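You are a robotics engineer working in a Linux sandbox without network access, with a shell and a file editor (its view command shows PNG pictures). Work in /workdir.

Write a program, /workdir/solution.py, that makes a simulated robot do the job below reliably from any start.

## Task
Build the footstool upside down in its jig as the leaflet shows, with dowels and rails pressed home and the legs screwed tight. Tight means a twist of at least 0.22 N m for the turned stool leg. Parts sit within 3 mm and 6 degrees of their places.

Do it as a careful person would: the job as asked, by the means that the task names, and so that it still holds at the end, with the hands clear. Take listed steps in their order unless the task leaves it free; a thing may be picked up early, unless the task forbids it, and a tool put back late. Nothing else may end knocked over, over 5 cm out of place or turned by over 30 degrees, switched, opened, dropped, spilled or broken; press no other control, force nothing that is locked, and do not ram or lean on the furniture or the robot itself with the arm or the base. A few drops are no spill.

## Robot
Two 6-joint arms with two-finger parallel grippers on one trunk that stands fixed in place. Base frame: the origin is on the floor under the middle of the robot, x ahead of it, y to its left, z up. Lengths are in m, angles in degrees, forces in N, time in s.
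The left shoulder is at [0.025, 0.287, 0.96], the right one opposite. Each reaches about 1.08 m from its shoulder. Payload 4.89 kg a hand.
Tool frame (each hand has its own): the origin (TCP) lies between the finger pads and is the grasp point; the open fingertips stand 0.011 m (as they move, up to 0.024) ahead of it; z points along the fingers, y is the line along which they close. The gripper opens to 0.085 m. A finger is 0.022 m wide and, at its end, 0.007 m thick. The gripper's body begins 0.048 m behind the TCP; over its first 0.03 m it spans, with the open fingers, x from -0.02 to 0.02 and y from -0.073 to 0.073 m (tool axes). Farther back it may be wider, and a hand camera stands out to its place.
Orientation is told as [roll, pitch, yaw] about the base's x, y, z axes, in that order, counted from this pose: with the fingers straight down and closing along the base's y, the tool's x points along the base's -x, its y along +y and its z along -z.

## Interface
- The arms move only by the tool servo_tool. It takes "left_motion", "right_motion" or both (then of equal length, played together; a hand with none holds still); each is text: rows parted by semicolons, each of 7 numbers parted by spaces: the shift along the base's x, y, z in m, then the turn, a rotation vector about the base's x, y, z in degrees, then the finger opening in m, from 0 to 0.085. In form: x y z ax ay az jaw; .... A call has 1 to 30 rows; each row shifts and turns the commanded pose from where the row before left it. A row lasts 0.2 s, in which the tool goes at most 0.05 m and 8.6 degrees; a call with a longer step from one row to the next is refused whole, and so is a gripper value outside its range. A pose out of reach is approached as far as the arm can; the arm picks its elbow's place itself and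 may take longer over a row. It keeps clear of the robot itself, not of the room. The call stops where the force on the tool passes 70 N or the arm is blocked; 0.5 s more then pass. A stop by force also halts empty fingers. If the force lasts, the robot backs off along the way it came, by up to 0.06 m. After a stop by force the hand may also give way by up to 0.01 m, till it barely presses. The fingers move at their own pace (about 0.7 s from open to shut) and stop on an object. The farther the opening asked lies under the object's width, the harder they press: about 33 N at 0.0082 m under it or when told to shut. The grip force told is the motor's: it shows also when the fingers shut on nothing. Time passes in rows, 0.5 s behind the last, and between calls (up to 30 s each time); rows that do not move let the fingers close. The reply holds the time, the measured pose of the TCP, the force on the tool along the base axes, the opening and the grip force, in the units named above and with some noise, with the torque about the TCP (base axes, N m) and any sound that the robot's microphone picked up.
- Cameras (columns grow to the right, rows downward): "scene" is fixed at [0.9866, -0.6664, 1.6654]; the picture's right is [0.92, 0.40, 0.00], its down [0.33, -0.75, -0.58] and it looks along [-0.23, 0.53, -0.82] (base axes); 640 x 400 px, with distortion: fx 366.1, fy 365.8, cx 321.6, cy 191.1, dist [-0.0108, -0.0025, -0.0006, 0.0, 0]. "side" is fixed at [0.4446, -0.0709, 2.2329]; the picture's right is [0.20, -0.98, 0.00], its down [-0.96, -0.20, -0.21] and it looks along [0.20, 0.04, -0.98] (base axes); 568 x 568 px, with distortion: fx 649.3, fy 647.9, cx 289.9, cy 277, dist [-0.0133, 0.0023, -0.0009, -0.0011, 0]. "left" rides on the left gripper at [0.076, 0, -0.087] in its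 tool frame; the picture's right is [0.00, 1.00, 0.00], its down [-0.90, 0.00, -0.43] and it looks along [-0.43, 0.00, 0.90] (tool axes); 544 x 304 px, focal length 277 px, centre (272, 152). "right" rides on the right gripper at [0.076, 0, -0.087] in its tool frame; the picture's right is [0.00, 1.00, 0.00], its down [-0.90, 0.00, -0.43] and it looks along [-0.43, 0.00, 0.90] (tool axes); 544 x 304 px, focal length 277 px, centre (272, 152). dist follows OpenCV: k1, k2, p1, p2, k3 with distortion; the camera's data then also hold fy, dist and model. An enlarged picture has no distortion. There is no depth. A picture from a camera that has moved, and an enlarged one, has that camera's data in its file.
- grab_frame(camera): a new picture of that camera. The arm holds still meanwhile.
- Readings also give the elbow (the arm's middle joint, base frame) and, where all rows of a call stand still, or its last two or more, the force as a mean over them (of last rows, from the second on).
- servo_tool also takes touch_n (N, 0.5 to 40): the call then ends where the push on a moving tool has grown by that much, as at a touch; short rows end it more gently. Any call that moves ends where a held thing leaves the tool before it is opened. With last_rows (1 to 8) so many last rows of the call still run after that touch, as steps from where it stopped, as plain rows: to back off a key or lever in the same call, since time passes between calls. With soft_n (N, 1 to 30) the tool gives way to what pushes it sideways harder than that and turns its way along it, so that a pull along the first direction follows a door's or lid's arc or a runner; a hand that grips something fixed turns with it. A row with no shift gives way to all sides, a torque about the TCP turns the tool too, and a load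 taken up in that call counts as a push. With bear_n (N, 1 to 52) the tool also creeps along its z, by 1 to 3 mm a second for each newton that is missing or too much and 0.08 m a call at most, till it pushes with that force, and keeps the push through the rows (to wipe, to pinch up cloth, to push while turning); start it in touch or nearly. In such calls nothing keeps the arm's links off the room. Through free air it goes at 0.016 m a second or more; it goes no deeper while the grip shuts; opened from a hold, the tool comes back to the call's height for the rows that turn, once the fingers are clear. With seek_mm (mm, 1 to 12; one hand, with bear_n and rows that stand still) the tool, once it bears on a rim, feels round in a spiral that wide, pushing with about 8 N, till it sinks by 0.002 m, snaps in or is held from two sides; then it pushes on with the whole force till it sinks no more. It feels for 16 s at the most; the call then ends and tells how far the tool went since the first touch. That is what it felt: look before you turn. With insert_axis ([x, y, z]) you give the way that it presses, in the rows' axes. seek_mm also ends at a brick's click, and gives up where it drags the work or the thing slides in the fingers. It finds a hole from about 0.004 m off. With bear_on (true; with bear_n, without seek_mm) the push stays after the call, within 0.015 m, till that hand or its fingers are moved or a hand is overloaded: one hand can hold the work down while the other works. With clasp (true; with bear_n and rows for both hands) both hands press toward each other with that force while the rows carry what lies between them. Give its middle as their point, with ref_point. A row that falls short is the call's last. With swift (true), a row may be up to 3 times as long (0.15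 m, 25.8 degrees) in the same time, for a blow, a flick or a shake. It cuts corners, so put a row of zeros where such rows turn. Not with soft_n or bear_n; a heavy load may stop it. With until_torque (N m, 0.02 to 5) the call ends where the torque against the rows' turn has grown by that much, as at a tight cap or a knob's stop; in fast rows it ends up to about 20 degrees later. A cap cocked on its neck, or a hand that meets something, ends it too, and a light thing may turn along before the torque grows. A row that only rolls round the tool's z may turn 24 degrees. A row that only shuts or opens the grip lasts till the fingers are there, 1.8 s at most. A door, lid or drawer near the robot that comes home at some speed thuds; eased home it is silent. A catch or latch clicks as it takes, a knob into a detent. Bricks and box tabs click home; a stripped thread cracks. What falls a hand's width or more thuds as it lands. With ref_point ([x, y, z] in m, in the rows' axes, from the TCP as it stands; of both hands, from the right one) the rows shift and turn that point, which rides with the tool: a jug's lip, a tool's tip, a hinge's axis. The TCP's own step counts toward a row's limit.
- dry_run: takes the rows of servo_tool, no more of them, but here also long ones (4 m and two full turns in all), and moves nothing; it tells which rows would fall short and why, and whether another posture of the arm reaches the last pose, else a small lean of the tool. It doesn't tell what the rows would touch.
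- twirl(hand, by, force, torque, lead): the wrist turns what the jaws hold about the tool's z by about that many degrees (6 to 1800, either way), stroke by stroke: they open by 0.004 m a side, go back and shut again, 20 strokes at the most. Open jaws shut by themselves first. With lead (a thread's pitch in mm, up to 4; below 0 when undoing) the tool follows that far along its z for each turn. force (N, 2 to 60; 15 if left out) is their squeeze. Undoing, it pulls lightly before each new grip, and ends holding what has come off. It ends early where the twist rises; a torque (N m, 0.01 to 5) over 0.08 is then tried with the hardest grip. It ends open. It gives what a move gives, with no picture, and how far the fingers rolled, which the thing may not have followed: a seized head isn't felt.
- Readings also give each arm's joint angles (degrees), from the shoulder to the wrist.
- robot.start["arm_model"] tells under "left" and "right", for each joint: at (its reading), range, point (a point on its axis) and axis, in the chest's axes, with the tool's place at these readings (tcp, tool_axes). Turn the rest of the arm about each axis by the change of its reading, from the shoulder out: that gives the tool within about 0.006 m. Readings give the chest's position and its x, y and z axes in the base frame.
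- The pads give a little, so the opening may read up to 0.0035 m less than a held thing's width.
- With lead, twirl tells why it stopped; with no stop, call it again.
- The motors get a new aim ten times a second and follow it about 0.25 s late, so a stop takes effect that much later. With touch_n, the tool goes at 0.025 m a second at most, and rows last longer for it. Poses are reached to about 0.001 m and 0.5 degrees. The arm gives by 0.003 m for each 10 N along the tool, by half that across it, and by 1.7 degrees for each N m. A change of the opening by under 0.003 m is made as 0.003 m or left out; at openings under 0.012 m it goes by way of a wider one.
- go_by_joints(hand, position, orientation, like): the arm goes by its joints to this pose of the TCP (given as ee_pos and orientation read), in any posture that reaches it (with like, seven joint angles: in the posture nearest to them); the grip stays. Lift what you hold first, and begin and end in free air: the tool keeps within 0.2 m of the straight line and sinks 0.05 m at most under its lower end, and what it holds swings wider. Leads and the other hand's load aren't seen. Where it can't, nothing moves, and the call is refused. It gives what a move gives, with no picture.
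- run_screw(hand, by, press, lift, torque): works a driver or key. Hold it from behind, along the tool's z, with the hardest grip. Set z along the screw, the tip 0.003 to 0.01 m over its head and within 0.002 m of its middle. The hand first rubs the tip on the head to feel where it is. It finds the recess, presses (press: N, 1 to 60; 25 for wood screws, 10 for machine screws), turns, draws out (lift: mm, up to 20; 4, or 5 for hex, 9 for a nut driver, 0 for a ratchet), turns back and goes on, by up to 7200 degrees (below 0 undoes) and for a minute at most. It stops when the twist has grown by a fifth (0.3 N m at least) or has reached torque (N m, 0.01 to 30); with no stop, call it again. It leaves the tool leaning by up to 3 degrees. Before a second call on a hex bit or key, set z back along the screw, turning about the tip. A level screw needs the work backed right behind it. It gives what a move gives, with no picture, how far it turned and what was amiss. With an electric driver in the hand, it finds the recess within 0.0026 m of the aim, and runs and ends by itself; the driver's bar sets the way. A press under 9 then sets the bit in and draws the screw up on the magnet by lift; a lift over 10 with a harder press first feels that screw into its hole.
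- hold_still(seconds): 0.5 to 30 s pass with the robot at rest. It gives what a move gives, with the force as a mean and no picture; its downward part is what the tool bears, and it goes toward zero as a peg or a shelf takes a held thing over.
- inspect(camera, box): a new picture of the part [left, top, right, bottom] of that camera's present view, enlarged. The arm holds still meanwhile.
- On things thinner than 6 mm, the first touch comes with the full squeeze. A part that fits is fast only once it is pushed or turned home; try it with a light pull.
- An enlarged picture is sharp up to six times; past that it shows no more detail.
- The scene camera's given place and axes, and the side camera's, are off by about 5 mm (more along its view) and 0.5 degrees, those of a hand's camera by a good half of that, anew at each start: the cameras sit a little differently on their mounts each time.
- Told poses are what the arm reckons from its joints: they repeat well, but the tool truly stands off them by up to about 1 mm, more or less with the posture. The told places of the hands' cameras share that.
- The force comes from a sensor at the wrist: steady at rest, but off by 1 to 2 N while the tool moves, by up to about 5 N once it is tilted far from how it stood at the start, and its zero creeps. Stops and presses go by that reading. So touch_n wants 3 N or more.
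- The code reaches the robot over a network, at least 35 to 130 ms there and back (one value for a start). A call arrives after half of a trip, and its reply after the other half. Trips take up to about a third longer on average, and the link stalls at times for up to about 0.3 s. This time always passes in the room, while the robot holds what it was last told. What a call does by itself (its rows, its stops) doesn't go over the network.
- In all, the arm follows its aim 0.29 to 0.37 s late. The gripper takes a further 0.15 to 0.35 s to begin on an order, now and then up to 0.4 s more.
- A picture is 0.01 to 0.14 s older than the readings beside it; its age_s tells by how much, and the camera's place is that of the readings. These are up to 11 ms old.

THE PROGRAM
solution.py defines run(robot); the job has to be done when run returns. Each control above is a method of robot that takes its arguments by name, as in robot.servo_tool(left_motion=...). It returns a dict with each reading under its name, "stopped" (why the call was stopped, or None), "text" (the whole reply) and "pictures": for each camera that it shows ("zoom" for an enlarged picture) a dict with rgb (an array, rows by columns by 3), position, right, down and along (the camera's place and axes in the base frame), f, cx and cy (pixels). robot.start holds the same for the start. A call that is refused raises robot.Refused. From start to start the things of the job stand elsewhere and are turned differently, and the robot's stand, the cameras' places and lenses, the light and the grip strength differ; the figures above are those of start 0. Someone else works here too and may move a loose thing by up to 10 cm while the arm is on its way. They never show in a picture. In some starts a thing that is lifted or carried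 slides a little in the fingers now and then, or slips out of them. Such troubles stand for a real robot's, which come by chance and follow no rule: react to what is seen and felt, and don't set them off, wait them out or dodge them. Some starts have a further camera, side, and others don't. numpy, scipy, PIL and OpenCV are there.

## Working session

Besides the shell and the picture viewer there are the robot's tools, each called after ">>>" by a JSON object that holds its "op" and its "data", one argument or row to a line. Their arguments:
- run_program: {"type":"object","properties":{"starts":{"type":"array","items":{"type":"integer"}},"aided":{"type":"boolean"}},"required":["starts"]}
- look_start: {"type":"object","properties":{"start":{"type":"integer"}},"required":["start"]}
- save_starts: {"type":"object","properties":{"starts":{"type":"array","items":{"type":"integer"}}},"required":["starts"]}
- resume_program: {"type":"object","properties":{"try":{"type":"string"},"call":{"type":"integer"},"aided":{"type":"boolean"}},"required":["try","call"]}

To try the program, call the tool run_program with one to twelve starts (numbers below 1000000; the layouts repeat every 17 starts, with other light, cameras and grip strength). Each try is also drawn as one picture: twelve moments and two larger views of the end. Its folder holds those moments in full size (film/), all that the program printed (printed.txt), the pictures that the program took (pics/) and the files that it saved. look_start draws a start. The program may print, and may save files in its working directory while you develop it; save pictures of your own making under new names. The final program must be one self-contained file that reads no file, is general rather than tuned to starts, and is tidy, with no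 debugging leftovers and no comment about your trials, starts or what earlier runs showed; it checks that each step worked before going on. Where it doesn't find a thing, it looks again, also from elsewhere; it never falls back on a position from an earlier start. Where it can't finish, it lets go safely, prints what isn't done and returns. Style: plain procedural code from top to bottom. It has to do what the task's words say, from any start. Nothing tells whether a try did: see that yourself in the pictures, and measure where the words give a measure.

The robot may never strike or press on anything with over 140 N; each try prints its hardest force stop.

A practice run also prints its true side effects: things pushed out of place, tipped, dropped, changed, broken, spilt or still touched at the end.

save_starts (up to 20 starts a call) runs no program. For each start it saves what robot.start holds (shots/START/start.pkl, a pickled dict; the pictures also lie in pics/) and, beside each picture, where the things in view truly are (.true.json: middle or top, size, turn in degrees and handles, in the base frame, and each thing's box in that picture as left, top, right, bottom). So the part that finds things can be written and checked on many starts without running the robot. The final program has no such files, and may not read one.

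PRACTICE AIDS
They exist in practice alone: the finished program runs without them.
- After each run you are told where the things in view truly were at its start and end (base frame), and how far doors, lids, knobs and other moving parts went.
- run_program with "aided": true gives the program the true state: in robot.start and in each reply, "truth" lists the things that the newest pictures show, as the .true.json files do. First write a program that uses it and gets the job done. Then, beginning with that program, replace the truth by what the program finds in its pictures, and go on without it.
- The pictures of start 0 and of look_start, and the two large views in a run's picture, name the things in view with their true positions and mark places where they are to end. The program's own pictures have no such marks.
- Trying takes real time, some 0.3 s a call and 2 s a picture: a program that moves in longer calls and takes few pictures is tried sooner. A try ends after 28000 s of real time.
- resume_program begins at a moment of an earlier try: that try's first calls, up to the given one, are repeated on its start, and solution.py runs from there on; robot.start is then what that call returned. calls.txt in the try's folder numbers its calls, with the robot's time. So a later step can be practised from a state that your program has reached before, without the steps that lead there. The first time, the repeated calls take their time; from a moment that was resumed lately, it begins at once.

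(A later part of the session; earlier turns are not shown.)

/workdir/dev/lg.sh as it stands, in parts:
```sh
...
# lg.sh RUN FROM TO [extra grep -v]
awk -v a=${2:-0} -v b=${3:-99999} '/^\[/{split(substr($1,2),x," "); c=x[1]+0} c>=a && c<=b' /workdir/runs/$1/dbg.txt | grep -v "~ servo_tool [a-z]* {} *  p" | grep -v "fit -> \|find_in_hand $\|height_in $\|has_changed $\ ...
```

```bash
cd /workdir; sed -n 1334,1500p runs/024_start24/dbg.txt | cut -c1-260 | sed -e 's/; the commanded pose now lies.*tool got//' | head -130
```

```text
[817 t=1872 cpu=180] screw_tight 
[818 t=1876 cpu=180]   ~ servo_tool left {}   p (720.4,50.7,984.4) F (-0.3,0.1,0.4) M [-0.05 -0.01  0.  ] w (50.8)
[820 t=1879 cpu=180]   ~ servo_tool left {'touch_n': 5}   p (719.9,49.7,947.5) F (-0.4,0.3,0.8) M [-0.05 -0.02 -0.01] w (50.4)
[821 t=1880 cpu=180]   ~ servo_tool left {'touch_n': 5}   p (719.9,50.3,935.7) F (-0.4,0.2,0.7) M [-0.06 -0.04 -0.01] w (50.4)
[822 t=1882 cpu=180]   ~ servo_tool left {}   p (720.0,50.3,934.8) F (-0.6,0.5,0.3) M [-0.1  -0.04  0.01] w (28.8)
[823 t=1889 cpu=180]   ~ servo_tool left {'until_torque': 0.25}   p (719.4,50.1,934.0) F (-1.9,-2.0,1.8) M [-0.05 -0.08  0.03] w (28.8)
[824 t=1890 cpu=180]   ~ servo_tool left {}   p (720.0,51.1,934.1) F (-0.4,0.2,0.6) M [-0.06 -0.03  0.  ] w (40.3)
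[825 t=1897 cpu=180]   ~ servo_tool left {}   p (720.0,50.5,935.0) F (-0.2,0.3,0.4) M [-0.05 -0.01 -0.02] w (40.3)
[826 t=1899 cpu=180]   ~ servo_tool left {}   p (720.1,50.5,935.0) F (-0.1,0.3,0.3) M [-0.06  0.02  0.  ] w (28.8)
[827 t=1905 cpu=180]   ~ servo_tool left {'until_torque': 0.25}   p (719.2,50.3,934.2) F (-1.5,-2.1,1.4) M [-0.03 -0.06  0.01] w (28.8)
[828 t=1907 cpu=180]   ~ servo_tool left {}   p (720.5,50.6,934.0) F (-0.3,0.5,0.6) M [-0.08 -0.04 -0.02] w (40.3)
[829 t=1913 cpu=180]   ~ servo_tool left {}   p (720.4,50.9,935.2) F (-0.4,0.4,0.2) M [-0.07 -0.04 -0.01] w (40.3)
[830 t=1915 cpu=180]   ~ servo_tool left {}   p (720.5,50.9,935.4) F (0.0,0.0,0.6) M [-0.05 -0.02  0.01] w (28.8)
[831 t=1922 cpu=180]   ~ servo_tool left {'until_torque': 0.25}   p (719.0,50.6,934.6) F (-4.6,0.2,3.1) M [-0.05 -0.05  0.04] w (28.8)
[832 t=1924 cpu=180]   ~ servo_tool left {}   p (718.8,50.6,934.6) F (-0.1,0.3,0.2) M [-0.05  0.    0.  ] w (40.3)
[833 t=1930 cpu=180]   ~ servo_tool left {}   p (720.0,50.8,934.9) F (-0.3,0.3,0.2) M [-0.06  0.   -0.03] w (40.3)
[834 t=1932 cpu=180]   ~ servo_tool left {}   p (720.0,50.7,934.9) F (-0.1,0.3,0.4) M [-0.06 -0.01  0.  ] w (28.8)
[835 t=1938 cpu=180]   ~ servo_tool left {'until_torque': 0.25}   p (718.8,50.4,934.3) F (-4.7,-0.4,3.5) M [-0.04 -0.03  0.03] w (28.8)
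[836 t=1941 cpu=180]   ~ servo_tool left {}   p (718.7,50.4,934.3) F (-0.1,0.3,0.3) M [-0.05  0.   -0.01] w (40.3)
[837 t=1947 cpu=180]   ~ servo_tool left {}   p (719.9,50.1,935.0) F (-0.1,0.6,0.2) M [-0.1   0.01 -0.03] w (40.3)
[838 t=1949 cpu=180]   ~ servo_tool left {}   p (719.8,50.3,935.1) F (-0.6,1.2,0.5) M [-0.05  0.07  0.01] w (28.8)
[839 t=1956 cpu=180]   ~ servo_tool left {'until_torque': 0.25}   p (719.9,50.1,934.6) F (-0.2,0.7,3.6) M [-0.04  0.04  0.04] w (28.8)
[840 t=1957 cpu=180]   ~ servo_tool left {}   p (719.8,50.1,933.5) F (-0.2,0.4,0.5) M [-0.08 -0.02 -0.01] w (40.3)
[841 t=1964 cpu=180]   ~ servo_tool left {}   p (719.6,50.5,935.5) F (-0.3,0.3,0.0) M [-0.07 -0.01 -0.01] w (40.3)
[842 t=1966 cpu=180]   ~ servo_tool left {}   p (719.7,50.4,935.6) F (-0.2,0.1,0.6) M [-0.07 -0.03 -0.01] w (28.8)
[843 t=1972 cpu=180]   ~ servo_tool left {'until_torque': 0.25}   p (719.9,50.1,934.5) F (-0.5,0.4,3.1) M [-0.06 -0.03  0.02] w (28.8)
[844 t=1974 cpu=180]   ~ servo_tool left {}   p (719.8,50.1,933.7) F (-0.2,0.4,0.5) M [-0.07 -0.02 -0.01] w (40.3)
[845 t=1980 cpu=180]   ~ servo_tool left {}   p (720.1,50.9,935.1) F (-0.1,0.5,0.4) M [-0.09  0.02 -0.04] w (40.3)
[846 t=1982 cpu=180]   ~ servo_tool left {}   p (720.3,50.8,935.4) F (0.4,-0.1,1.0) M [-0.11 -0.01 -0.02] w (28.8)
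[847 t=1986 cpu=180]   ~ servo_tool left {'until_torque': 0.25} STOP:stopped in row 14 (left hand): the torque grew by the amount asked; the commanded pose is now the measured one  p (720.0,49.9,934.9) F (-0.3,0.5,0.9) M [-0.05 -0.02 -0.23] w (28.8)
[848 t=1987 cpu=180]   ~ servo_tool left {}   p (720.0,49.9,934.9) F (-0.1,0.2,0.5) M [-0.06  0.03  0.22] w (28.8)
[848 t=1987 cpu=180]   twist_on -> 0.22
[849 t=1988 cpu=180]   ~ servo_tool left {}   p (720.0,49.9,934.9) F (-0.4,-0.1,0.2) M [-0.03  0.    0.33] w (28.8)
[849 t=1988 cpu=180]   twist_on -> 0.33
[850 t=1989 cpu=180]   ~ servo_tool left {}   p (720.0,49.9,934.9) F (-0.2,0.1,0.5) M [-0.04  0.03  0.39] w (28.8)
[850 t=1989 cpu=180]   twist_on -> 0.39
[851 t=1991 cpu=180]   ~ servo_tool left {}   p (720.0,49.9,934.9) F (0.0,0.1,0.2) M [-0.03  0.03  0.01] w (40.3)
[851 t=1991 cpu=180]   twist_on -> 0.01
[852 t=1995 cpu=180]   ~ servo_tool left {}   p (720.3,50.5,935.5) F (0.0,0.3,0.6) M [-0.05  0.04 -0.01] w (40.3)
[853 t=1996 cpu=180]   ~ servo_tool left {}   p (720.2,50.6,935.7) F (-0.7,0.6,1.1) M [0.01 0.05 0.  ] w (29.2)
[854 t=1997 cpu=180]   ~ servo_tool left {'until_torque': 0.25} STOP:stopped in row 2 (left hand): the torque grew by the amount asked; the commanded pose is now the measured one  p (720.2,50.6,935.5) F (-0.1,0.5,0.3) M [-0.02 -0.01 -0.21] w (29.2)
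[855 t=1998 cpu=180]   ~ servo_tool left {}   p (720.2,50.6,935.5) F (-0.1,-0.1,0.7) M [-0.05  0.01  0.23] w (29.2)
[855 t=1998 cpu=180]   twist_on -> 0.23
[856 t=2000 cpu=180]   ~ servo_tool left {}   p (720.3,50.6,935.5) F (0.0,0.0,-0.1) M [-0.04  0.    0.21] w (29.2)
[856 t=2000 cpu=180]   twist_on -> 0.21
[857 t=2001 cpu=180]   ~ servo_tool left {}   p (720.3,50.6,935.5) F (0.2,0.2,0.0) M [-0.05  0.03  0.12] w (29.2)
[857 t=2001 cpu=180]   twist_on -> 0.12
[858 t=2002 cpu=180]   ~ servo_tool left {}   p (720.3,50.6,935.5) F (0.4,0.1,0.1) M [-0.03  0.09 -0.02] w (40.7)
[858 t=2002 cpu=180]   twist_on -> -0.02
[859 t=2004 cpu=180]   ~ servo_tool left {}   p (720.3,50.6,935.5) F (0.0,0.0,0.5) M [-0.02  0.02  0.  ] w (40.7)
[860 t=2006 cpu=180]   ~ servo_tool left {}   p (720.2,50.7,935.6) F (-0.6,0.5,0.8) M [-0.03  0.03  0.01] w (29.2)
[861 t=2007 cpu=180]   ~ servo_tool left {'until_torque': 0.25} STOP:stopped in row 2 (left hand): the torque grew by the amount asked; the commanded pose is now the measured one  p (720.3,50.8,935.6) F (0.0,0.4,0.4) M [-0.04 -0.01 -0.16] w (29.2)
[862 t=2008 cpu=180]   ~ servo_tool left {}   p (720.3,50.7,935.5) F (-0.2,0.1,0.7) M [-0.03  0.01  0.18] w (28.8)
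[862 t=2008 cpu=180]   twist_on -> 0.18
[863 t=2009 cpu=180]   ~ servo_tool left {}   p (720.3,50.8,935.5) F (0.3,0.3,0.5) M [-0.05  0.04  0.19] w (28.8)
[863 t=2009 cpu=180]   twist_on -> 0.19
[864 t=2010 cpu=180]   ~ servo_tool left {}   p (720.4,50.7,935.5) F (0.3,0.3,0.3) M [-0.05  0.04  0.22] w (28.8)
[864 t=2010 cpu=180]   twist_on -> 0.22
[865 t=2012 cpu=180]   ~ servo_tool left {}   p (720.4,50.7,935.5) F (0.2,0.2,0.5) M [-0.02  0.05  0.01] w (40.3)
[865 t=2012 cpu=180]   twist_on -> 0.01
[866 t=2013 cpu=181]   ~ servo_tool left {}   p (720.1,49.9,935.7) F (0.0,0.2,0.4) M [-0.05  0.03 -0.01] w (40.3)
[867 t=2015 cpu=181]   ~ servo_tool left {}   p (720.4,50.9,935.7) F (-0.2,0.3,0.3) M [-0.02  0.04 -0.01] w (29.2)
[868 t=2016 cpu=181]   ~ servo_tool left {'until_torque': 0.25} STOP:stopped in row 2 (left hand): the torque grew by the amount asked; the commanded pose is now the measured one  p (719.7,50.1,935.6) F (-1.6,-0.5,0.4) M [ 0.01 -0.01 -0.17] w (28.8)
[869 t=2017 cpu=181]   ~ servo_tool left {}   p (719.8,50.2,935.6) F (-1.6,-1.6,0.5) M [-0.11  0.02  0.16] w (28.8)
[869 t=2017 cpu=181]   twist_on -> 0.16
[870 t=2018 cpu=181]   ~ servo_tool left {}   p (719.9,50.3,935.6) F (0.0,-0.1,0.3) M [-0.06  0.03  0.2 ] w (28.8)
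[870 t=2018 cpu=181]   twist_on -> 0.2
[871 t=2020 cpu=181]   ~ servo_tool left {}   p (720.0,50.3,935.6) F (-0.2,0.3,0.3) M [-0.07 -0.01  0.26] w (28.8)
[871 t=2020 cpu=181]   twist_on -> 0.26
[872 t=2021 cpu=181]   ~ servo_tool left {}   p (720.0,50.3,935.6) F (-0.2,0.5,0.2) M [-0.08 -0.01  0.  ] w (40.3)
[872 t=2021 cpu=181]   twist_on -> -0.0
[873 t=2023 cpu=181]   ~ servo_tool left {}   p (720.0,50.3,935.6) F (0.0,0.3,0.2) M [-0.05  0.02  0.01] w (40.3)
[874 t=2024 cpu=181]   ~ servo_tool left {}   p (719.9,50.3,935.7) F (-0.1,0.5,0.5) M [-0.06  0.01  0.01] w (29.2)
[875 t=2025 cpu=181]   ~ servo_tool left {'until_torque': 0.25} STOP:stopped in row 2 (left hand): the torque grew by the amount asked; the commanded pose is now the measured one  p (720.0,50.4,935.6) F (0.3,0.5,0.7) M [-0.06  0.05 -0.19] w (29.2)
[876 t=2026 cpu=181]   ~ servo_tool left {}   p (720.0,50.4,935.6) F (-0.1,-0.3,0.2) M [0.02 0.01 0.2 ] w (29.2)
[876 t=2026 cpu=181]   twist_on -> 0.2
[877 t=2028 cpu=181]   ~ servo_tool left {}   p (720.0,50.4,935.6) F (-0.1,0.0,0.4) M [-0.02  0.02  0.11] w (29.2)
[877 t=2028 cpu=181]   twist_on -> 0.11
[878 t=2029 cpu=181]   ~ servo_tool left {}   p (720.0,50.4,935.6) F (0.1,0.1,0.1) M [-0.03  0.04  0.21] w (28.8)
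[878 t=2029 cpu=181]   twist_on -> 0.21
[879 t=2030 cpu=181]   ~ servo_tool left {}   p (720.0,50.4,935.6) F (0.0,0.1,0.3) M [-0.02  0.03  0.  ] w (40.3)
[879 t=2030 cpu=181]   twist_on -> -0.0
[880 t=2032 cpu=181]   ~ servo_tool left {}   p (720.0,50.4,935.6) F (0.1,0.0,0.5) M [-0.02  0.03  0.  ] w (40.3)
[881 t=2034 cpu=181]   ~ servo_tool left {}   p (720.0,50.4,935.7) F (-0.1,0.3,0.8) M [-0.04  0.02  0.02] w (29.2)
[882 t=2034 cpu=181]   ~ servo_tool left {'until_torque': 0.25} STOP:stopped in row 2 (left hand): the torque grew by the amount asked; the commanded pose is now the measured one  p (720.1,50.5,935.6) F (0.1,0.3,0.7) M [-0.03 -0.03 -0.16] w (29.2)
[883 t=2036 cpu=181]   ~ servo_tool left {}   p (720.1,50.5,935.6) F (-0.3,0.2,0.5) M [-0.03 -0.03  0.15] w (29.2)
[883 t=2036 cpu=181]   twist_on -> 0.15
[884 t=2037 cpu=181]   ~ servo_tool left {}   p (720.1,50.5,935.6) F (-0.3,0.1,0.2) M [-0.03 -0.03  0.23] w (28.8)
[884 t=2037 cpu=181]   twist_on -> 0.23
[885 t=2038 cpu=181]   ~ servo_tool left {}   p (720.2,50.5,935.6) F (0.1,0.3,0.3) M [-0.07  0.01  0.23] w (28.8)
[885 t=2038 cpu=181]   twist_on -> 0.23
[886 t=2040 cpu=181]   ~ servo_tool left {}   p (720.2,50.5,935.6) F (0.2,0.2,0.3) M [-0.05  0.04  0.  ] w (40.3)
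[886 t=2040 cpu=181]   twist_on -> 0.0
[887 t=2041 cpu=181]   ~ servo_tool left {}   p (720.2,50.5,935.6) F (-0.1,0.3,0.3) M [-0.05  0.01  0.  ] w (40.3)
[888 t=2043 cpu=181]   ~ servo_tool left {}   p (720.1,50.6,935.7) F (-0.6,0.6,0.7) M [-0.04  0.01  0.01] w (29.2)
[889 t=2044 cpu=181]   ~ servo_tool left {'until_torque': 0.25} STOP:stopped in row 2 (left hand): the torque grew by the amount asked; the commanded pose is now the measured one  p (720.1,50.6,935.6) F (0.0,0.4,0.8) M [-0.04 -0.01 -0.15] w (29.2)
[890 t=2045 cpu=181]   ~ servo_tool left {}   p (720.1,50.6,935.6) F (0.0,0.3,0.3) M [-0.05  0.04  0.17] w (29.2)
[890 t=2045 cpu=181]   twist_on -> 0.17
[891 t=2046 cpu=181]   ~ servo_tool left {}   p (720.2,50.6,935.6) F (-0.2,0.3,0.1) M [-0.05  0.    0.19] w (28.8)
[891 t=2046 cpu=181]   twist_on -> 0.19
[892 t=2047 cpu=181]   ~ servo_tool left {}   p (720.2,50.6,935.6) F (0.3,0.2,0.4) M [-0.05  0.05  0.24] w (28.8)
[892 t=2047 cpu=181]   twist_on -> 0.24
[893 t=2049 cpu=181]   ~ servo_tool left {}   p (720.2,50.6,935.6) F (0.0,0.3,0.3) M [-0.05  0.04 -0.01] w (40.3)
[893 t=2049 cpu=181]   twist_on -> -0.01
[894 t=2050 cpu=181]   ~ servo_tool left {}   p (720.2,50.6,935.6) F (0.2,0.4,-0.1) M [-0.09  0.05  0.  ] w (40.3)
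[895 t=2052 cpu=181]   ~ servo_tool left {}   p (720.0,50.7,935.8) F (-0.2,0.5,0.5) M [-0.04  0.07  0.  ] w (29.2)
[896 t=2053 cpu=181]   ~ servo_tool left {'until_torque': 0.25} STOP:stopped in row 2 (left hand): the torque grew by the amount asked; the commanded pose is now the measured one  p (720.1,50.7,935.7) F (0.2,0.4,0.1) M [-0.04 -0.01 -0.16] w (29.2)
[897 t=2054 cpu=181]   ~ servo_tool left {}   p (720.1,50.7,935.7) F (0.1,-0.2,0.2) M [0.   0.04 0.2 ] w (28.8)
[897 t=2054 cpu=181]   twist_on -> 0.2
[898 t=2056 cpu=181]   ~ servo_tool left {}   p (720.2,50.7,935.7) F (0.0,0.1,0.4) M [-0.02  0.    0.21] w (28.8)
[898 t=2056 cpu=181]   twist_on -> 0.21
[899 t=2057 cpu=181]   ~ servo_tool left {}   p (720.2,50.7,935.7) F (-0.1,-0.2,0.5) M [ 0.02 -0.01  0.26] w (28.8)
[899 t=2057 cpu=181]   twist_on -> 0.26
[900 t=2058 cpu=181]   ~ servo_tool left {}   p (720.2,50.7,935.7) F (-0.3,0.0,0.3) M [ 0.01 -0.02  0.02] w (40.3)
[900 t=2058 cpu=181]   twist_on -> 0.02
[901 t=2060 cpu=181]   ~ servo_tool left {}   p (720.2,50.7,935.7) F (-0.1,0.0,0.4) M [0.   0.02 0.01] w (40.3)
[902 t=2062 cpu=181]   ~ servo_tool left {}   p (720.1,50.7,935.8) F (-0.4,0.4,1.1) M [0.01 0.03 0.01] w (29.2)
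[903 t=2063 cpu=181]   ~ servo_tool left {'until_torque': 0.25} STOP:stopped in row 2 (left hand): the torque grew by the amount asked; the commanded pose is now the measured one  p (720.2,50.7,935.7) F (0.0,0.2,0.4) M [-0.05  0.   -0.17] w (29.2)
[904 t=2064 cpu=181]   ~ servo_tool left {}   p (720.2,50.7,935.7) F (-0.3,0.0,0.2) M [-0.04 -0.03  0.17] w (29.2)
[904 t=2064 cpu=181]   twist_on -> 0.17
[905 t=2065 cpu=181]   ~ servo_tool left {}   p (720.3,50.7,935.7) F (0.0,0.4,0.4) M [-0.06  0.    0.18] w (28.8)
[905 t=2065 cpu=181]   twist_on -> 0.18
[906 t=2066 cpu=181]   ~ servo_tool left {}   p (720.3,50.7,935.7) F (0.2,-0.1,0.8) M [-0.01  0.05  0.25] w (28.8)
[906 t=2066 cpu=181]   twist_on -> 0.25
[907 t=2068 cpu=181]   ~ servo_tool left {}   p (720.3,50.7,935.7) F (0.3,0.2,0.6) M [-0.03  0.07  0.01] w (40.3)
[907 t=2068 cpu=181]   twist_on -> 0.01
[908 t=2069 cpu=181]   ~ servo_tool left {}   p (720.3,50.7,935.7) F (-0.3,0.1,0.1) M [-0.01 -0.03  0.  ] w (40.3)
[908 t=2069 cpu=181] screw_tight TROUBLE the leg does not come tight
[908 t=2069 cpu=181] clear_hands 
[909 t=2072 cpu=181]   ~ servo_tool left {'touch_n': 10}   p (720.3,50.7,984.4) F (-0.1,0.4,-0.2) M [-0.07  0.03  0.  ] w (40.3)
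```

```bash
cd /workdir; cat src/60_planning.py
```

```text
# ---------------------------------------------------------------- choosing grips

JAW_ROOM = 0.008


def grip_pose(tilt, aside, below, roll, width):
    """The tool leaning toward -x, with its fingertips' middle that far along x from a point and below it."""
    return (pose((aside, 0, -below), (0, -tilt, 0)) @ pose(turn=(0, 0, roll)) @ FINGERS_DOWN
            @ pose((0, 0, -fingertip(width))))


def make_grips(top, width, ways, leans=(0,), for_fitting=True):
    """Grips from a frame on a part's top, closing along its y, for ways of (cost, tilt, aside, below) in mm.

    With a lean, the tool takes the part that much askew, and the part turns toward the pads as they shut."""
    grips = []
    for cost, tilt, aside, below in ways:
        pads = top @ pose((aside / 1000, 0, -below / 2000))
        for roll, lean in grid((0, 180), leans):
            grips.append(SimpleNamespace(
                cost=cost + 0.3 * (roll == 0 and tilt > 0) + abs(lean) / 4, width=width, for_fitting=for_fitting,
                pose=top @ grip_pose(tilt, aside / 1000, below / 1000, roll, width),
                askew=pads @ pose(turn=(lean, 0, 0)) @ inverse(pads),
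                opening=width + JAW_ROOM + below / 1000 * np.sin(np.radians(abs(lean)))))
    return grips


def dowel_grips():
    """Grips that put enough of the pads on a dowel. The deep ones, and those end to end, only serve to shift it."""
    ways = []
    for tilt, aside, below in grid((0, 15, 30, 45, 60), (-8, -4.5, -2, 0, 3, 6, 8), (4, 7, 10, 13)):
        axis = np.column_stack([np.zeros((60, 2)), -np.arange(60) / 2000])
        across, _, ahead = apply(inverse(grip_pose(tilt, aside / 1000, below / 1000, 0, 0.01)), axis).T
        covered = np.sum((np.abs(across) < 0.011) & (ahead < fingertip(0.01))) / 2
        if covered > 5.5 and (abs(aside) < 8 or tilt < 20):
            cost = tilt / 22 + abs(aside) / 8 + (abs(aside) > 7) + 0.3 * max(12 - covered, 0)
            ways.append((cost, tilt, aside, below))
    deep = [(4 + below / 30, tilt, 3.3 - 11 * np.cos(np.radians(tilt)), below)
            for tilt, below in [*grid((45, 60, 90), (15, 22, 28)), (90, 34)]]
    endwise = [(6 + abs(aside) / 8, 0, aside, below) for aside, below in grid((0, 7.5, -7.5), (8.5, 7))]
    return (make_grips(pose(0.015 * UP), 0.01, ways) + make_grips(pose(0.015 * UP), 0.01, deep, for_fitting=False)
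            + make_grips(pose(turn=(90, 0, 0)) @ pose(0.005 * UP), 0.03, endwise, for_fitting=False))


def rail_grips(size):
    """Grips from the rail's top and, to stand one on end that has fallen over, from its other faces."""
    places = (0, -25, 25, -50, *(size / 2 - 20) * np.array([1, -1]))
    ways = [(tilt / 20 + abs(aside) / 25 + 2 * (below < 10), tilt, aside, below)
            for tilt, aside, below in grid((0, 15, 30, 45), places, (18, 8))]
    grips = make_grips(pose(RAIL_HEIGHT / 2 * UP), 0.02, ways, (0, 12, -12, 20, -20))
    ways = [(3 + abs(tilt - 40) / 20 + abs(aside) / 25, tilt, aside, 18 - 11 * np.sin(np.radians(tilt)))
            for tilt, aside in grid((0, 15, 30, 45), places)]
    for turn, depth, width in ((90, 0.02, RAIL_HEIGHT), (-90, 0.02, RAIL_HEIGHT), (180, RAIL_HEIGHT, 0.02)):
        grips += make_grips(pose(turn=(turn, 0, 0)) @ pose(depth / 2 * UP), width, ways, (0, 15, -15), False)
    return grips


def block_grips():
    """Grips across the block's parallel sides; to fetch it nearer, across a slanted side and a corner; and to tip
    one over that stands on a side, across its flat faces."""
    ways = [(0, 0, 0, 12), (0.7, 15, 0, 12), (1.5, 30, 0, 11), (2.5, 45, 0, 10), (2, 0, 0, 7), (4, 60, 0, 12)]
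    slanted = [(2 + tilt / 20, tilt, 12 - 11 * np.cos(np.radians(tilt)), 17) for tilt in (0, 15, 30, 45, 55, 65)]
    grips = []
    for side in (0, 180):
        top = pose((0, 0.0033, BLOCK_HEIGHT / 2), (0, 0, side))
        grips += make_grips(top, 0.035, ways) + make_grips(top, 0.035, ways, (12, -12), for_fitting=False)
        for mirror in (1, -1):
            top = pose((-0.0175 * mirror, 0.0033, BLOCK_HEIGHT / 2), (0, 0, side - 45 * mirror))
            grips += make_grips(top, 0.06, slanted, (0, 8, -8), for_fitting=False)
    ways = [(4 + (below < 0), tilt, 0, below) for tilt, below in grid(range(0, 181, 15), (3, -6))]
    return grips + make_grips(pose(turn=(-90, 0, 0)), BLOCK_HEIGHT, ways, (0, 18, -18), for_fitting=False)


def leg_grips():
    """Grips on the leg's foot and, for one that is lying, all along it."""
    ways = [(0, 0, 0, 30), (0.6, 15, 0, 30), (1.3, 30, 0, 24), (2.2, 45, 4, 22), (2.6, 60, 6, 60), (2.6, 75, 8, 70),
            (3, 90, 10, 70), (3.5, 90, 5, 70), (4, 60, 6, 18), (4.5, 90, 8, 12), (3.5, 75, 6, 40), (4.5, 90, 4, 40)]
    others = [(4, 115, 6, 80), (5, 135, 4, 80), (5, 90, 6, 105), (6, 90, 6, 138), (6, 115, 4, 135), (6, 90, 3, 15)]
    top = pose(LEG_LENGTH / 2 * UP)
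    return make_grips(top, 0.032, ways) + make_grips(top, 0.032, others, for_fitting=False)


def handling(kind, places, spins, grips, other_rest, meets, engaged, touch):
    """How a kind of part is fitted. Its places are in the seat's frame, and spins turn it into a pose that is
    just the same. Where it cannot be stood upright, it is put down in its other rest. It meets its mate, and
    may be let go, at these heights; touch is the push to lower it by."""
    def is_clear(grip):
        balls = gripper_balls(grip.width + JAW_ROOM)
        return np.min(distance(new_thing(kind, inverse(grip.pose)), balls[:, :3]) - balls[:, 3]) > 0.001

    return SimpleNamespace(places=places, spins=np.array(spins), other_rest=pose(turn=other_rest), meets=meets,
                           grips=sorted(filter(is_clear, grips), key=lambda grip: grip.cost),
                           engaged=engaged, touch=touch)


ROUND = [pose(turn=(0, 0, yaw)) for yaw in range(0, 360, 15)]
OVER = pose(turn=(0, 180, 0))
HANDLING = {kind: handling(kind, *rules) for kind, rules in {
    "dowel": ([pose((x, y, DOWEL_HEIGHT - 0.015)) for x, y in HOLES],
              ROUND + [spin @ OVER for spin in ROUND], dowel_grips(), (0, 90, 0), 0.0125, 0.007, 7),
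    "long rail": ([pose((x, 0, RAIL_HEIGHT / 2), (0, 0, 90)) for x in (0.10, -0.10)],
                  ROUND[::12], rail_grips(280), (0, 90, 0), DOWEL_HEIGHT, 0.012, 12),
    "short rail": ([pose((0, y, RAIL_HEIGHT / 2)) for y in (0.13, -0.13)],
                   ROUND[::12], rail_grips(179), (0, 90, 0), RAIL_HEIGHT, 0.012, 12),
    "block": ([pose((x, y, BLOCK_HEIGHT / 2), (0, 0, np.degrees(np.arctan2(-np.sign(x), np.sign(y)))))
               for x, y in STUDS], [np.eye(4), OVER], block_grips(), (13.7, -37.6, 0), STUD_HEIGHT, 0.024, 8),
    "leg": ([pose((x, y, BLOCK_HEIGHT + LEG_LENGTH / 2)) for x, y in STUDS],
            ROUND, leg_grips(), (0, 91, 0), STUD_HEIGHT - BLOCK_HEIGHT, 0.008, 8),
}.items()}


def stances(hand, ways, opening, things):
    """Ways are rows of stacks of tool poses. For each column: the joints at its first pose, and what it
    costs to go through all its poses, which is infinite where one is out of reach or not clear."""
    joints, reached = solve_arm(hand, np.array(ways))
    bend, roll = np.degrees(joints[..., 2].min(axis=0)), np.degrees(joints[..., 5])
    able = reached.all(axis=0) & (bend > 14) & (np.abs(roll).max(axis=0) < 165) & (np.ptp(roll, axis=0) < 60)
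    gaps = np.full(len(able), 0.03)
    for row in joints:
        if able.any():
            gaps[able] = np.minimum(gaps[able], arm_clearance(hand, row[able], opening, things, other_arm=False))
            able &= gaps > 0.0008
    cost = 500 * np.maximum(0.006 - gaps, 0) + 30 * (0.03 - gaps) + np.maximum(35 - bend, 0) / 15
    return joints[0], np.where(able, cost + 0.5 * np.abs(joints[0, :, 4] - np.pi / 2), np.inf)


def way_in(hand, tools):
    """The poses by which a hand comes to a grip, backward from there; in the last one it stands off to look."""
    inward = unit((BASE[hand] - tools[..., :3, 3]) * (1, 1, 0))
    return [shifted(backed(tools, back), aside * inward)
            for back, aside in ((0, 0), (0.012, 0), (0.03, 0), (0.055, 0.01), (0.08, 0.02))]


def pick_stances(hand, part, grip):
    """The stances for taking a part by a grip, one for each of its spins. They are kept for one step."""
    if (hand, id(grip)) not in part.stances:
        tools = part.pose @ HANDLING[part.kind].spins @ grip.askew @ grip.pose
        ways = way_in(hand, tools) + [shifted(tools, 0.02 * UP)]
        part.stances[hand, id(grip)] = stances(hand, ways, grip.opening, without(job.things, part))
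    return part.stances[hand, id(grip)]


def place_stances(hand, kind, goal, heights, grip):
    """The stances for bringing a part down through these heights over a goal, one for each of its spins."""
    ways = [shifted(goal @ HANDLING[kind].spins @ grip.pose, height * UP) for height in heights]
    return stances(hand, ways + [backed(ways[-1], by) for by in (0.02, 0.05)], grip.width + JAW_ROOM, job.things)


def lies_free(part, others):
    """Whether a part can be lifted without lifting one of the other things."""
    lifted = apply(np.array([shifted(part.pose, rise * UP) for rise in (0, 0.008, 0.016, 0.03)]), part.shape.core)
    gaps = clearance(lifted, 0.0, others)
    return gaps[1:].min() > min(gaps[0], 0) - 0.002


def plan_carry(parts, goal, heights, grips):
    """The cheapest way to take one of the parts to a goal by one of the grips, or None."""
    kind, options = parts[0].kind, []
    spins, parts = HANDLING[kind].spins, [part for part in parts if lies_free(part, without(job.things, part))]
    for grip in grips:
        if options and grip.cost + 0.8 > min(option.cost for option in options):
            break
        for hand in HANDS:
            if not solve_arm(hand, goal @ spins @ grip.pose)[1].any():
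                continue
            takeable = [part for part in parts if pick_stances(hand, part, grip)[1].min() < np.inf]
            ends, end_costs = place_stances(hand, kind, goal, heights, grip) if takeable else (None, None)
            for part in takeable:
                starts, start_costs = pick_stances(hand, part, grip)
                costs = grip.cost + start_costs[:, None] + end_costs + 0.3 * length(starts[:, None] - ends)
                costs += sum(3 if old is grip else 1.5 for old in part.tried)
                a, b = np.unravel_index(costs.argmin(), costs.shape)
                if costs[a, b] < np.inf:
                    options.append(SimpleNamespace(cost=costs[a, b], hand=hand, part=part, grip=grip,
                                                   spin=spins[a], goal=goal @ spins[b], end=ends[b]))
    for plan in sorted(options, key=lambda option: option.cost)[:4]:
        grip = plan.grip
        start = solve_arm(plan.hand, shifted(plan.part.pose @ plan.spin @ grip.askew @ grip.pose, 0.02 * UP))[0]
        if find_path(plan.hand, start, plan.end, grip.width, without(job.things, plan.part),
                     load_of(plan.part, grip.pose), other_arm=False):
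            return plan
    return None


def has_room(kind, frame, things):
    return clearance(apply(frame, SHAPES[kind].core)[None], 0.0, things)[0] > 0.01


def plan_fitting(parts, place):
    """The cheapest way to take one of the parts straight to its place, or None."""
    rules, goal = HANDLING[place.kind], job.seat.pose @ place.local
    heights = (rules.meets + 0.025, rules.meets + 0.012, rules.meets, rules.engaged - 0.002)
    grips = [grip for grip in rules.grips if grip.for_fitting]
    return plan_carry(parts, goal, heights, grips) if has_room(place.kind, goal, loose()) else None


def resting(kind, point, upright):
    """The poses in which a part can be put down on a point: upright, or else lying, on end or about to tip over."""
    turns = ROUND[:1] if upright and len(SHAPES[kind].profile) else ROUND[::2]
    turns = turns if upright else turns @ HANDLING[kind].other_rest
    frames = [shifted(turn, point - bottom_of(new_thing(kind, turn)) * UP) for turn in turns]
    return [frame for frame in frames if has_room(kind, frame, without(job.things, job.seat))
            and job.inset[tuple(cells(apply(frame, SHAPES[kind].corners)).T)].min() > 0.02]


def plan_resting(parts, frame):
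    """The cheapest way to put one of the parts down in a pose, or None."""
    return plan_carry(parts, frame, (0.025, 0.012, 0), HANDLING[parts[0].kind].grips)


def can_be_taken(part):
    return lies_free(part, without(job.things, part)) and any(
        pick_stances(hand, part, grip)[1].min() < np.inf for grip in HANDLING[part.kind].grips for hand in HANDS)


def holds_without(gone, test, part):
    """Whether a part would pass a test if some things were gone."""
    things = job.things
    job.things, copy = without(things, part, *gone), new_thing(part.kind, part.pose)
    passed = bool(test(copy))
    job.things = things
    return passed


def blockers(part, test):
    """A few loose parts without which a part would pass a test; none if that does not help."""
    gone = sorted(without(loose(), part), key=lambda other: -distance(other, part.pose[:3, 3]))
    if not holds_without(gone, test, part):
        return []
    for other in list(gone):
        if holds_without(without(gone, other), test, part):
            gone = without(gone, other)
    return gone


def free_points(kind, liking, count):
    """The points of the bench that are liked best among those with room for a part."""
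    room = cv2.distanceTransform(np.uint8(height_map(job.things) == 0), cv2.DIST_L2, 5) * CELL
    points = grid(np.arange(0.5, 1.1, 0.03), np.arange(-0.7, 0.7, 0.03), [job.bench_z])
    room = np.minimum(room, job.inset - 0.03)[tuple(cells(points).T)]
    far = np.min([length(points - BASE[hand]) for hand in HANDS], axis=0)
    likings = liking(points) + 2 * np.minimum(room, SHAPES[kind].radius + 0.06) - 4 * np.maximum(far - 0.8, 0)
    likings[room < min(SHAPES[kind].radius + 0.015, 0.05)], best = -np.inf, []
    while len(best) < count and likings.max() > -np.inf:
        best.append(points[likings.argmax()])
        likings[length(points - best[-1]) < 0.06] = -np.inf
    return best


def plan_regrip(parts, places):
    """A way to put one of the parts down where either hand can take it on to one of the places, or None."""
    kind = parts[0].kind
    on_seat = apply(job.seat.pose, [(0, 0, 0), (-0.03, 0, 0), (0, -0.05, 0), (0, 0.05, 0)])
    on_bench = free_points(kind, lambda points: -length(points - on_seat[1] + (0.2, 0, 0)), 8)
    rests = [(point, True) for point in (*on_seat, *on_bench)]
    rests += [(point, False) for point in on_bench if kind != "block"]
    for point, upright in rests:
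        options = []
        for frame in resting(kind, point, upright):
            plan, standing = plan_resting(parts, frame), [new_thing(kind, frame)]
            onward = plan and next(filter(None, (plan_fitting(standing, place) for place in places)), None)
            if onward:
                options.append((plan.cost + onward.cost, plan))
        if options:
            return min(options, key=lambda pair: pair[0])[1]
    return None


def nearer_hand(point):
    return min(HANDS, key=lambda hand: length(BASE[hand] - point))


def way_to(spot):
    """Points under the hand and the forearm that reach for a spot. The farther it is, the lower the forearm."""
    hand = nearer_hand(spot)
    ahead = (spot - BASE[hand]) * (1, 1, 0)
    shares = np.linspace(0, np.clip(2 * length(ahead) - 1.6, 0, 0.5), 8)[:, None]
    wrist = spot - WRIST_OFFSET * MIRROR[hand] * np.cross(UP, unit(ahead)) * (length(ahead) > 0.9)
    return np.vstack([np.linspace(spot, spot - 0.36 * ahead, 5), wrist + shares * (BASE[hand] - wrist)])


def plan_aside(part, keep_clear):
    """A way to put a part down well away from some things and from the arms' way to them, or None."""
    def liking(points):
        ways = np.vstack([way_to(thing.pose[:3, 3]) for thing in keep_clear])
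        away = np.min([distance(thing, points) for thing in keep_clear], axis=0)
        away = np.minimum(away, length(points[:, None, :2] - ways[:, :2]).min(axis=1))
        return 3 * np.minimum(away, 0.18) - 0.5 * length(points - part.pose[:3, 3])

    for upright in (True, False):
        for point in free_points(part.kind, liking, 8):
            plans = list(filter(None, (plan_resting([part], frame) for frame in resting(part.kind, point, upright))))
            if plans:
                return min(plans, key=lambda plan: plan.cost)
    return None


def plan_push(points, part, slide=np.zeros(3), bears=True):
    """The cheapest way to bring shut fingertips down to one of the points and slide on from there, or None. They
    bear on the part, or else keep clear of it on their way down."""
    options = []
    for hand in HANDS:
        for tilt, aside in ((0, 0), (0, 0.008), (15, 0.011), (30, 0.011), (45, 0.011), (52, 0.011)):
            edge = aside * np.array([np.cos(np.radians(tilt)), -np.sin(np.radians(tilt))])
            tips = np.array([spin @ grip_pose(tilt, *edge, roll, 0.0) for spin in ROUND for roll in (0, 180)])
            tools = np.vstack([shifted(tips, point) for point in points])
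            ways = [shifted(tools, by) for by in (0.025 * UP, 0.012 * UP, *np.outer(np.linspace(0, 1, 4), slide))]
            ways += [backed(ways[0], by) for by in (0.02, 0.04)]
            joints, costs = stances(hand, ways, 0.0, without(job.things, part))
            costs += tilt / 15 + 2 * (tilt == 0 and aside > 0) + 0.5 * length(joints - joints_now(hand))
            if not bears:
                costs += stances(hand, ways[:3], 0.0, [part])[1]
            options.append(SimpleNamespace(cost=costs.min(), hand=hand, tool=tools[costs.argmin()], slide=slide,
                                           bears=bears))
    best = min(options, key=lambda option: option.cost)
    return best if best.cost < np.inf else None


def pushes_along(part, slide):
    """Ways to slide a part. A lying round one is rolled a short way from above; a low one is pushed from behind; a
    flat one is drawn along by its top, where the slanting push bears inside its foot and does not tip it over."""
    middle, axis, way = part.pose[:3, 3], part.pose[:3, 2], unit(slide)
    height, core = top_of(part) - bottom_of(part), apply(part.pose, part.shape.core)
    ridge = [middle + along * axis + radius * UP for along, radius, _, _ in part.shape.profile[4:-4]]
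    if ridge and abs(axis[2]) < 0.2 and abs(way @ axis) < 0.05:
        yield plan_push(ridge[::len(ridge) // 4], part, 0.016 * way)
    if height < 0.09:
        line = middle - (middle[2] - bottom_of(part)) / 2 * UP - np.outer(np.arange(0, 0.2, 0.001), way)
        behind = [line[np.argmax(distance(part, line) > gap)] for gap in (0.012, 0.017)]
        yield plan_push(behind, part, slide + 0.004 * way, False)
    tops = 0.85 * core[core[:, 2] > top_of(part) - 0.005] + 0.15 * middle
    tops[:, 2] = top_of(part)
    bearings = tops + height * (0.6 * way - 0.95 * UP)
    safe = [tops[k] for k in np.argsort(length(bearings - middle)) if distance(part, bearings[k]) < 0]
    if safe and not ridge:
        yield plan_push(safe[:8], part, slide)


def plan_shove(part):
    """A way to push a part that cannot be gripped to where it can be, or None."""
    others, middle, axis = without(job.things, part), part.pose[:3, 3], part.pose[:3, 2]
    core = apply(part.pose, part.shape.core) + 0.002 * UP
    ways = apply(pose(turn=np.degrees(np.arctan2(axis[1], axis[0])) * UP), circle(16))
    slides = np.array([far * way for far in (0.015, 0.025, 0.04, 0.06) for way in ways])
    rolls = (np.abs(slides @ axis) < 0.001) * (len(part.shape.profile) > 0 and abs(axis[2]) < 0.2)
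    gaps = np.array([clearance(core + np.linspace(0, 1, 11)[:, None, None] * slide, 0.0, others) for slide in slides])
    far = np.min([length(middle + slides - BASE[hand]) for hand in HANDS], axis=0)
    merits = 3 * gaps[:, -1] - 2 * np.maximum(far, 0.9) - 0.3 * length(slides) + 0.1 * rolls
    for k in [k for k in np.argsort(-merits) if gaps[k].min() > min(gaps[k, 0], 0.004) - 0.002][:24]:
        moved = new_thing(part.kind, shifted(part.pose, slides[k]))
        if job.inset[tuple(cells(moved.pose[:3, 3]))] > 0.04 and holds_without([part], can_be_taken, moved):
            push = next(filter(None, pushes_along(part, slides[k])), None)
            if push:
                return push
    return None


def plan_strokes(leg, goal):
    """The hand, and the tool's poses along the longest clockwise stroke round a leg, for screwing it on."""
    options = []
    for hand in HANDS:
        for tilt, below in ((0, 0.03), (10, 0.03), (20, 0.03), (30, 0.024), (40, 0.02)):
            for roll in (0, 180):
                grip = shifted(grip_pose(tilt, 0, below, roll, 0.03), (LEG_LENGTH / 2 + 0.003) * UP)
                tools = np.array([goal @ pose(turn=(0, 0, yaw)) @ grip for yaw in range(0, -360, -8)])
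                joints, costs = stances(hand, [tools, backed(tools, 0.05)], 0.05, without(job.things, leg))
                for first in range(len(tools)):
                    run = (first + np.arange(29)) % len(tools)
                    smooth = np.append(True, np.abs(np.diff(joints[run], axis=0)).max(axis=1) < 0.5)
                    run = run[np.logical_and.accumulate(smooth & (costs[run] < 3))]
                    if len(run) > 4:
                        options.append((40 / len(run) + tilt / 30 + costs[run].max()
                                        + 0.1 * length(joints[first] - joints_now(hand)), hand, tools[run]))
    if not options:
        raise Trouble("a leg cannot be reached for turning", goal[:3, 3])
    return min(options, key=lambda option: option[0])[1:]
```

```bash
cd /workdir; grep -n 'TROUBLE\|Looking again' runs/024_start22/dbg.txt | cut -c1-220 | head -40; cat runs/024_start22/printed.txt | tail -20; ls runs/024_start22 | head -20
```

```text
694:[440 t=902 cpu=145] pick TROUBLE a short rail slipped out of the fingers
1364:[847 t=1863 cpu=164] set_in TROUBLE a leg slipped out of the fingers
1385:[862 t=1900 cpu=167] pick TROUBLE a leg slipped out of the fingers
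1390:[863 t=1902 cpu=167] look_again TROUBLE the right arm did not get through: stopped in row 5 (right hand): the held thing left the tool; the commanded pose is now the measured one
1413:[878 t=1932 cpu=170] set_in TROUBLE a leg slipped out of the fingers
Looking again: a short rail slipped out of the fingers.
Looking again: a leg slipped out of the fingers.
Looking again: a leg slipped out of the fingers.
Looking again: the right arm did not get through: stopped in row 5 (right hand): the held thing left the tool; the commanded pose is now the measured one.
Looking again: a leg slipped out of the fingers.
The footstool is built.
calls.txt
dbg.txt
film
film.png
pics
printed.txt
rec
solution.py
state
```

```bash
cd /workdir; for s in 18 19 20 21 22 23 24 25; do echo "== $s: $(tail -1 runs/024_start$s/calls.txt | cut -c1-60)"; grep -h 'Looking\|Stopped\|Not done\|built' runs/024_start$s/printed.txt; done; cat dev/hooks.py | head -120
```

```text
== 18: 891 1924.5 s servo_tool
Looking again: the dowel is not where it was.
Looking again: the dowel does not go home.
The footstool is built.
== 19: 889 1918.9 s servo_tool
Looking again: a dowel slipped out of the fingers.
Looking again: a dowel slipped out of the fingers.
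The footstool is built.
== 20: 1017 2268.3 s servo_tool
Looking again: a dowel slipped out of the fingers.
Looking again: a dowel slipped out of the fingers.
Looking again: a short rail slipped out of the fingers.
Looking again: the fingers did not close on the short rail.
The footstool is built.
== 21: 883 2011.6 s servo_tool
The footstool is built.
== 22: 955 2126.8 s servo_tool
Looking again: a short rail slipped out of the fingers.
Looking again: a leg slipped out of the fingers.
Looking again: a leg slipped out of the fingers.
Looking again: the right arm did not get through: stopped in row 5 (right hand): the held thing left the tool; the commanded pose is now the measured one.
Looking again: a leg slipped out of the fingers.
The footstool is built.
== 23: 970 2287.4 s servo_tool
Looking again: a dowel slipped out of the fingers.
Looking again: a dowel slipped out of the fingers.
Looking again: the dowel is not where it was.
Looking again: the dowel is not where it was.
Looking again: the fingers did not close on the short rail.
The footstool is built.
== 24: 1085 2530.1 s servo_tool
Looking again: a dowel slipped out of the fingers.
Looking again: the fingers met something on the way.
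Looking again: a leg slipped out of the fingers.
Looking again: the leg does not come tight.
The footstool is built.
== 25: 882 1962.2 s servo_tool
The footstool is built.


# ================================================================ DEV HOOKS (not part of the final program)
import base64, io, os, pickle, time, traceback, zlib
np.set_printoptions(precision=4, suppress=True, linewidth=200)
D = SimpleNamespace(call=0, f=None, depth=0, t=0.0, truth=None, n=0, fits=[], troubles=0)
_GRIPS = [g for k in HANDLING for g in HANDLING[k].grips]
_IDS = {id(s): ("s", k) for k, s in SHAPES.items()} | {id(g): ("g", i) for i, g in enumerate(_GRIPS)}


class _P(pickle.Pickler):
    def persistent_id(self, o):
        return _IDS.get(id(o))


class _U(pickle.Unpickler):
    def persistent_load(self, p):
        return SHAPES[p[1]] if p[0] == "s" else _GRIPS[min(p[1], len(_GRIPS) - 1)]


def dumps(o):
    b = io.BytesIO(); _P(b).dump(o); return zlib.compress(b.getvalue())


def loads(b):
    return _U(io.BytesIO(zlib.decompress(b))).load()


def snapshot(full=False):
    keep = {id(t): t.stances for t in job.things}
    for t in job.things: t.stances = {}
    s = {k: v for k, v in vars(job).items() if k not in ("robot", "plain", "reading", "inset")}
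    s["reading"] = {k: v for k, v in job.reading.items() if k not in ("pictures", "arm_model")}
    if full:
        s["inset"] = np.uint8(np.clip(job.inset / CELL, 0, 255))
        s["plain"] = {h: {k: (np.zeros(v.shape, np.uint8) if k == "rgb" else v) for k, v in job.plain[h].items()} for h in HANDS}
    s["call"] = D.call
    b = dumps(s)
    for t in job.things: t.stances = keep[id(t)]
    return b


def log(*a):
    if D.f:
        D.f.write(f"[{D.call} t={D.t:.0f} cpu={time.process_time():.0f}] " + "  " * D.depth + " ".join(str(x) for x in a) + "\n"); D.f.flush()


def mm(v):
    return "(" + ",".join(f"{x*1000:.1f}" for x in np.ravel(v)) + ")"


def dg(v):
    return "(" + ",".join(f"{x:.1f}" for x in np.ravel(v)) + ")"


class Proxy:
    def __init__(self, robot):
        self.r, self.start, self.Refused = robot, robot.start, robot.Refused

    def __getattr__(self, name):
        def call(**kw):
            try:
                r = getattr(self.r, name)(**kw)
            except self.r.Refused as e:
                log("REFUSED", name, e); raise
            D.call += 1; D.t = r.get("t", D.t)
            if r.get("truth"): D.truth = r["truth"]
            opts = {k: v for k, v in kw.items() if not k.endswith("motion")}
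            if name not in ("grab_frame", "inspect"):
                hand = kw.get("hand") or ("left" if "left_motion" in kw else "right")
                heard = [l for l in r["text"].split("\n") if "heard" in l]
                if r["stopped"] or heard or opts or VERBOSE:
                    log("~", name, hand, opts, "STOP:" + r["stopped"] if r["stopped"] else "", heard or "", "p", mm(r[hand + "_ee_pos"]), "F", dg(r[hand + "_force"]),
                        "M", np.round(r[hand + "_wrist_torque"], 2), "w", mm(r[hand + "_grip_width"]))
            return r
        return call


def truth_of(kind, p):
    key = {"dowel": "dowel", "long rail": "long", "short rail": "short", "block": "block", "leg": "leg"}[kind]
    c = [t for t in (D.truth or []) if key in t["name"] and "centre" in t]
    if not c: return ""
    t = min(c, key=lambda t: length(np.array(t["centre"]) - p))
    return f"truth{mm(t['centre'])} tilt {t.get('tilt')} yaw {t.get('yaw')}"


def about(part):
    c = apply(part.pose, (part.shape.corners.max(0) + part.shape.corners.min(0)) / 2)
    return f"{part.kind}{mm(c)} z{np.round(part.pose[:3, 2], 3)} " + truth_of(part.kind, c)


def wrap(name, before=None, after=None):
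    if name not in globals(): return
    f = globals()[name]

    def g(*a, **k):
        if before: log(name, before(*a, **k))
        D.depth += 1
        try:
            r = f(*a, **k)
        except Trouble as e:
            D.depth -= 1; log(name, "TROUBLE", e.args[0]); raise
        D.depth -= 1
        if after:
            s = after(r, *a, **k)
            if s is not None: log(name, "->", s)
        return r
    globals()[name] = g


def fits():
    if not D.fits: return ""
    b = max(D.fits, key=lambda t: getattr(t, "merit", t.score + 0.3 * t.firmness))
    return f"[{len(D.fits)}: s{b.score:.2f} f{b.firmness:.2f} n{b.evidence}]" if b.score > 0.15 else ""


def record(tag, views, extra=None):
    D.fits = []
    if D.f:
        os.makedirs("rec", exist_ok=True)
```

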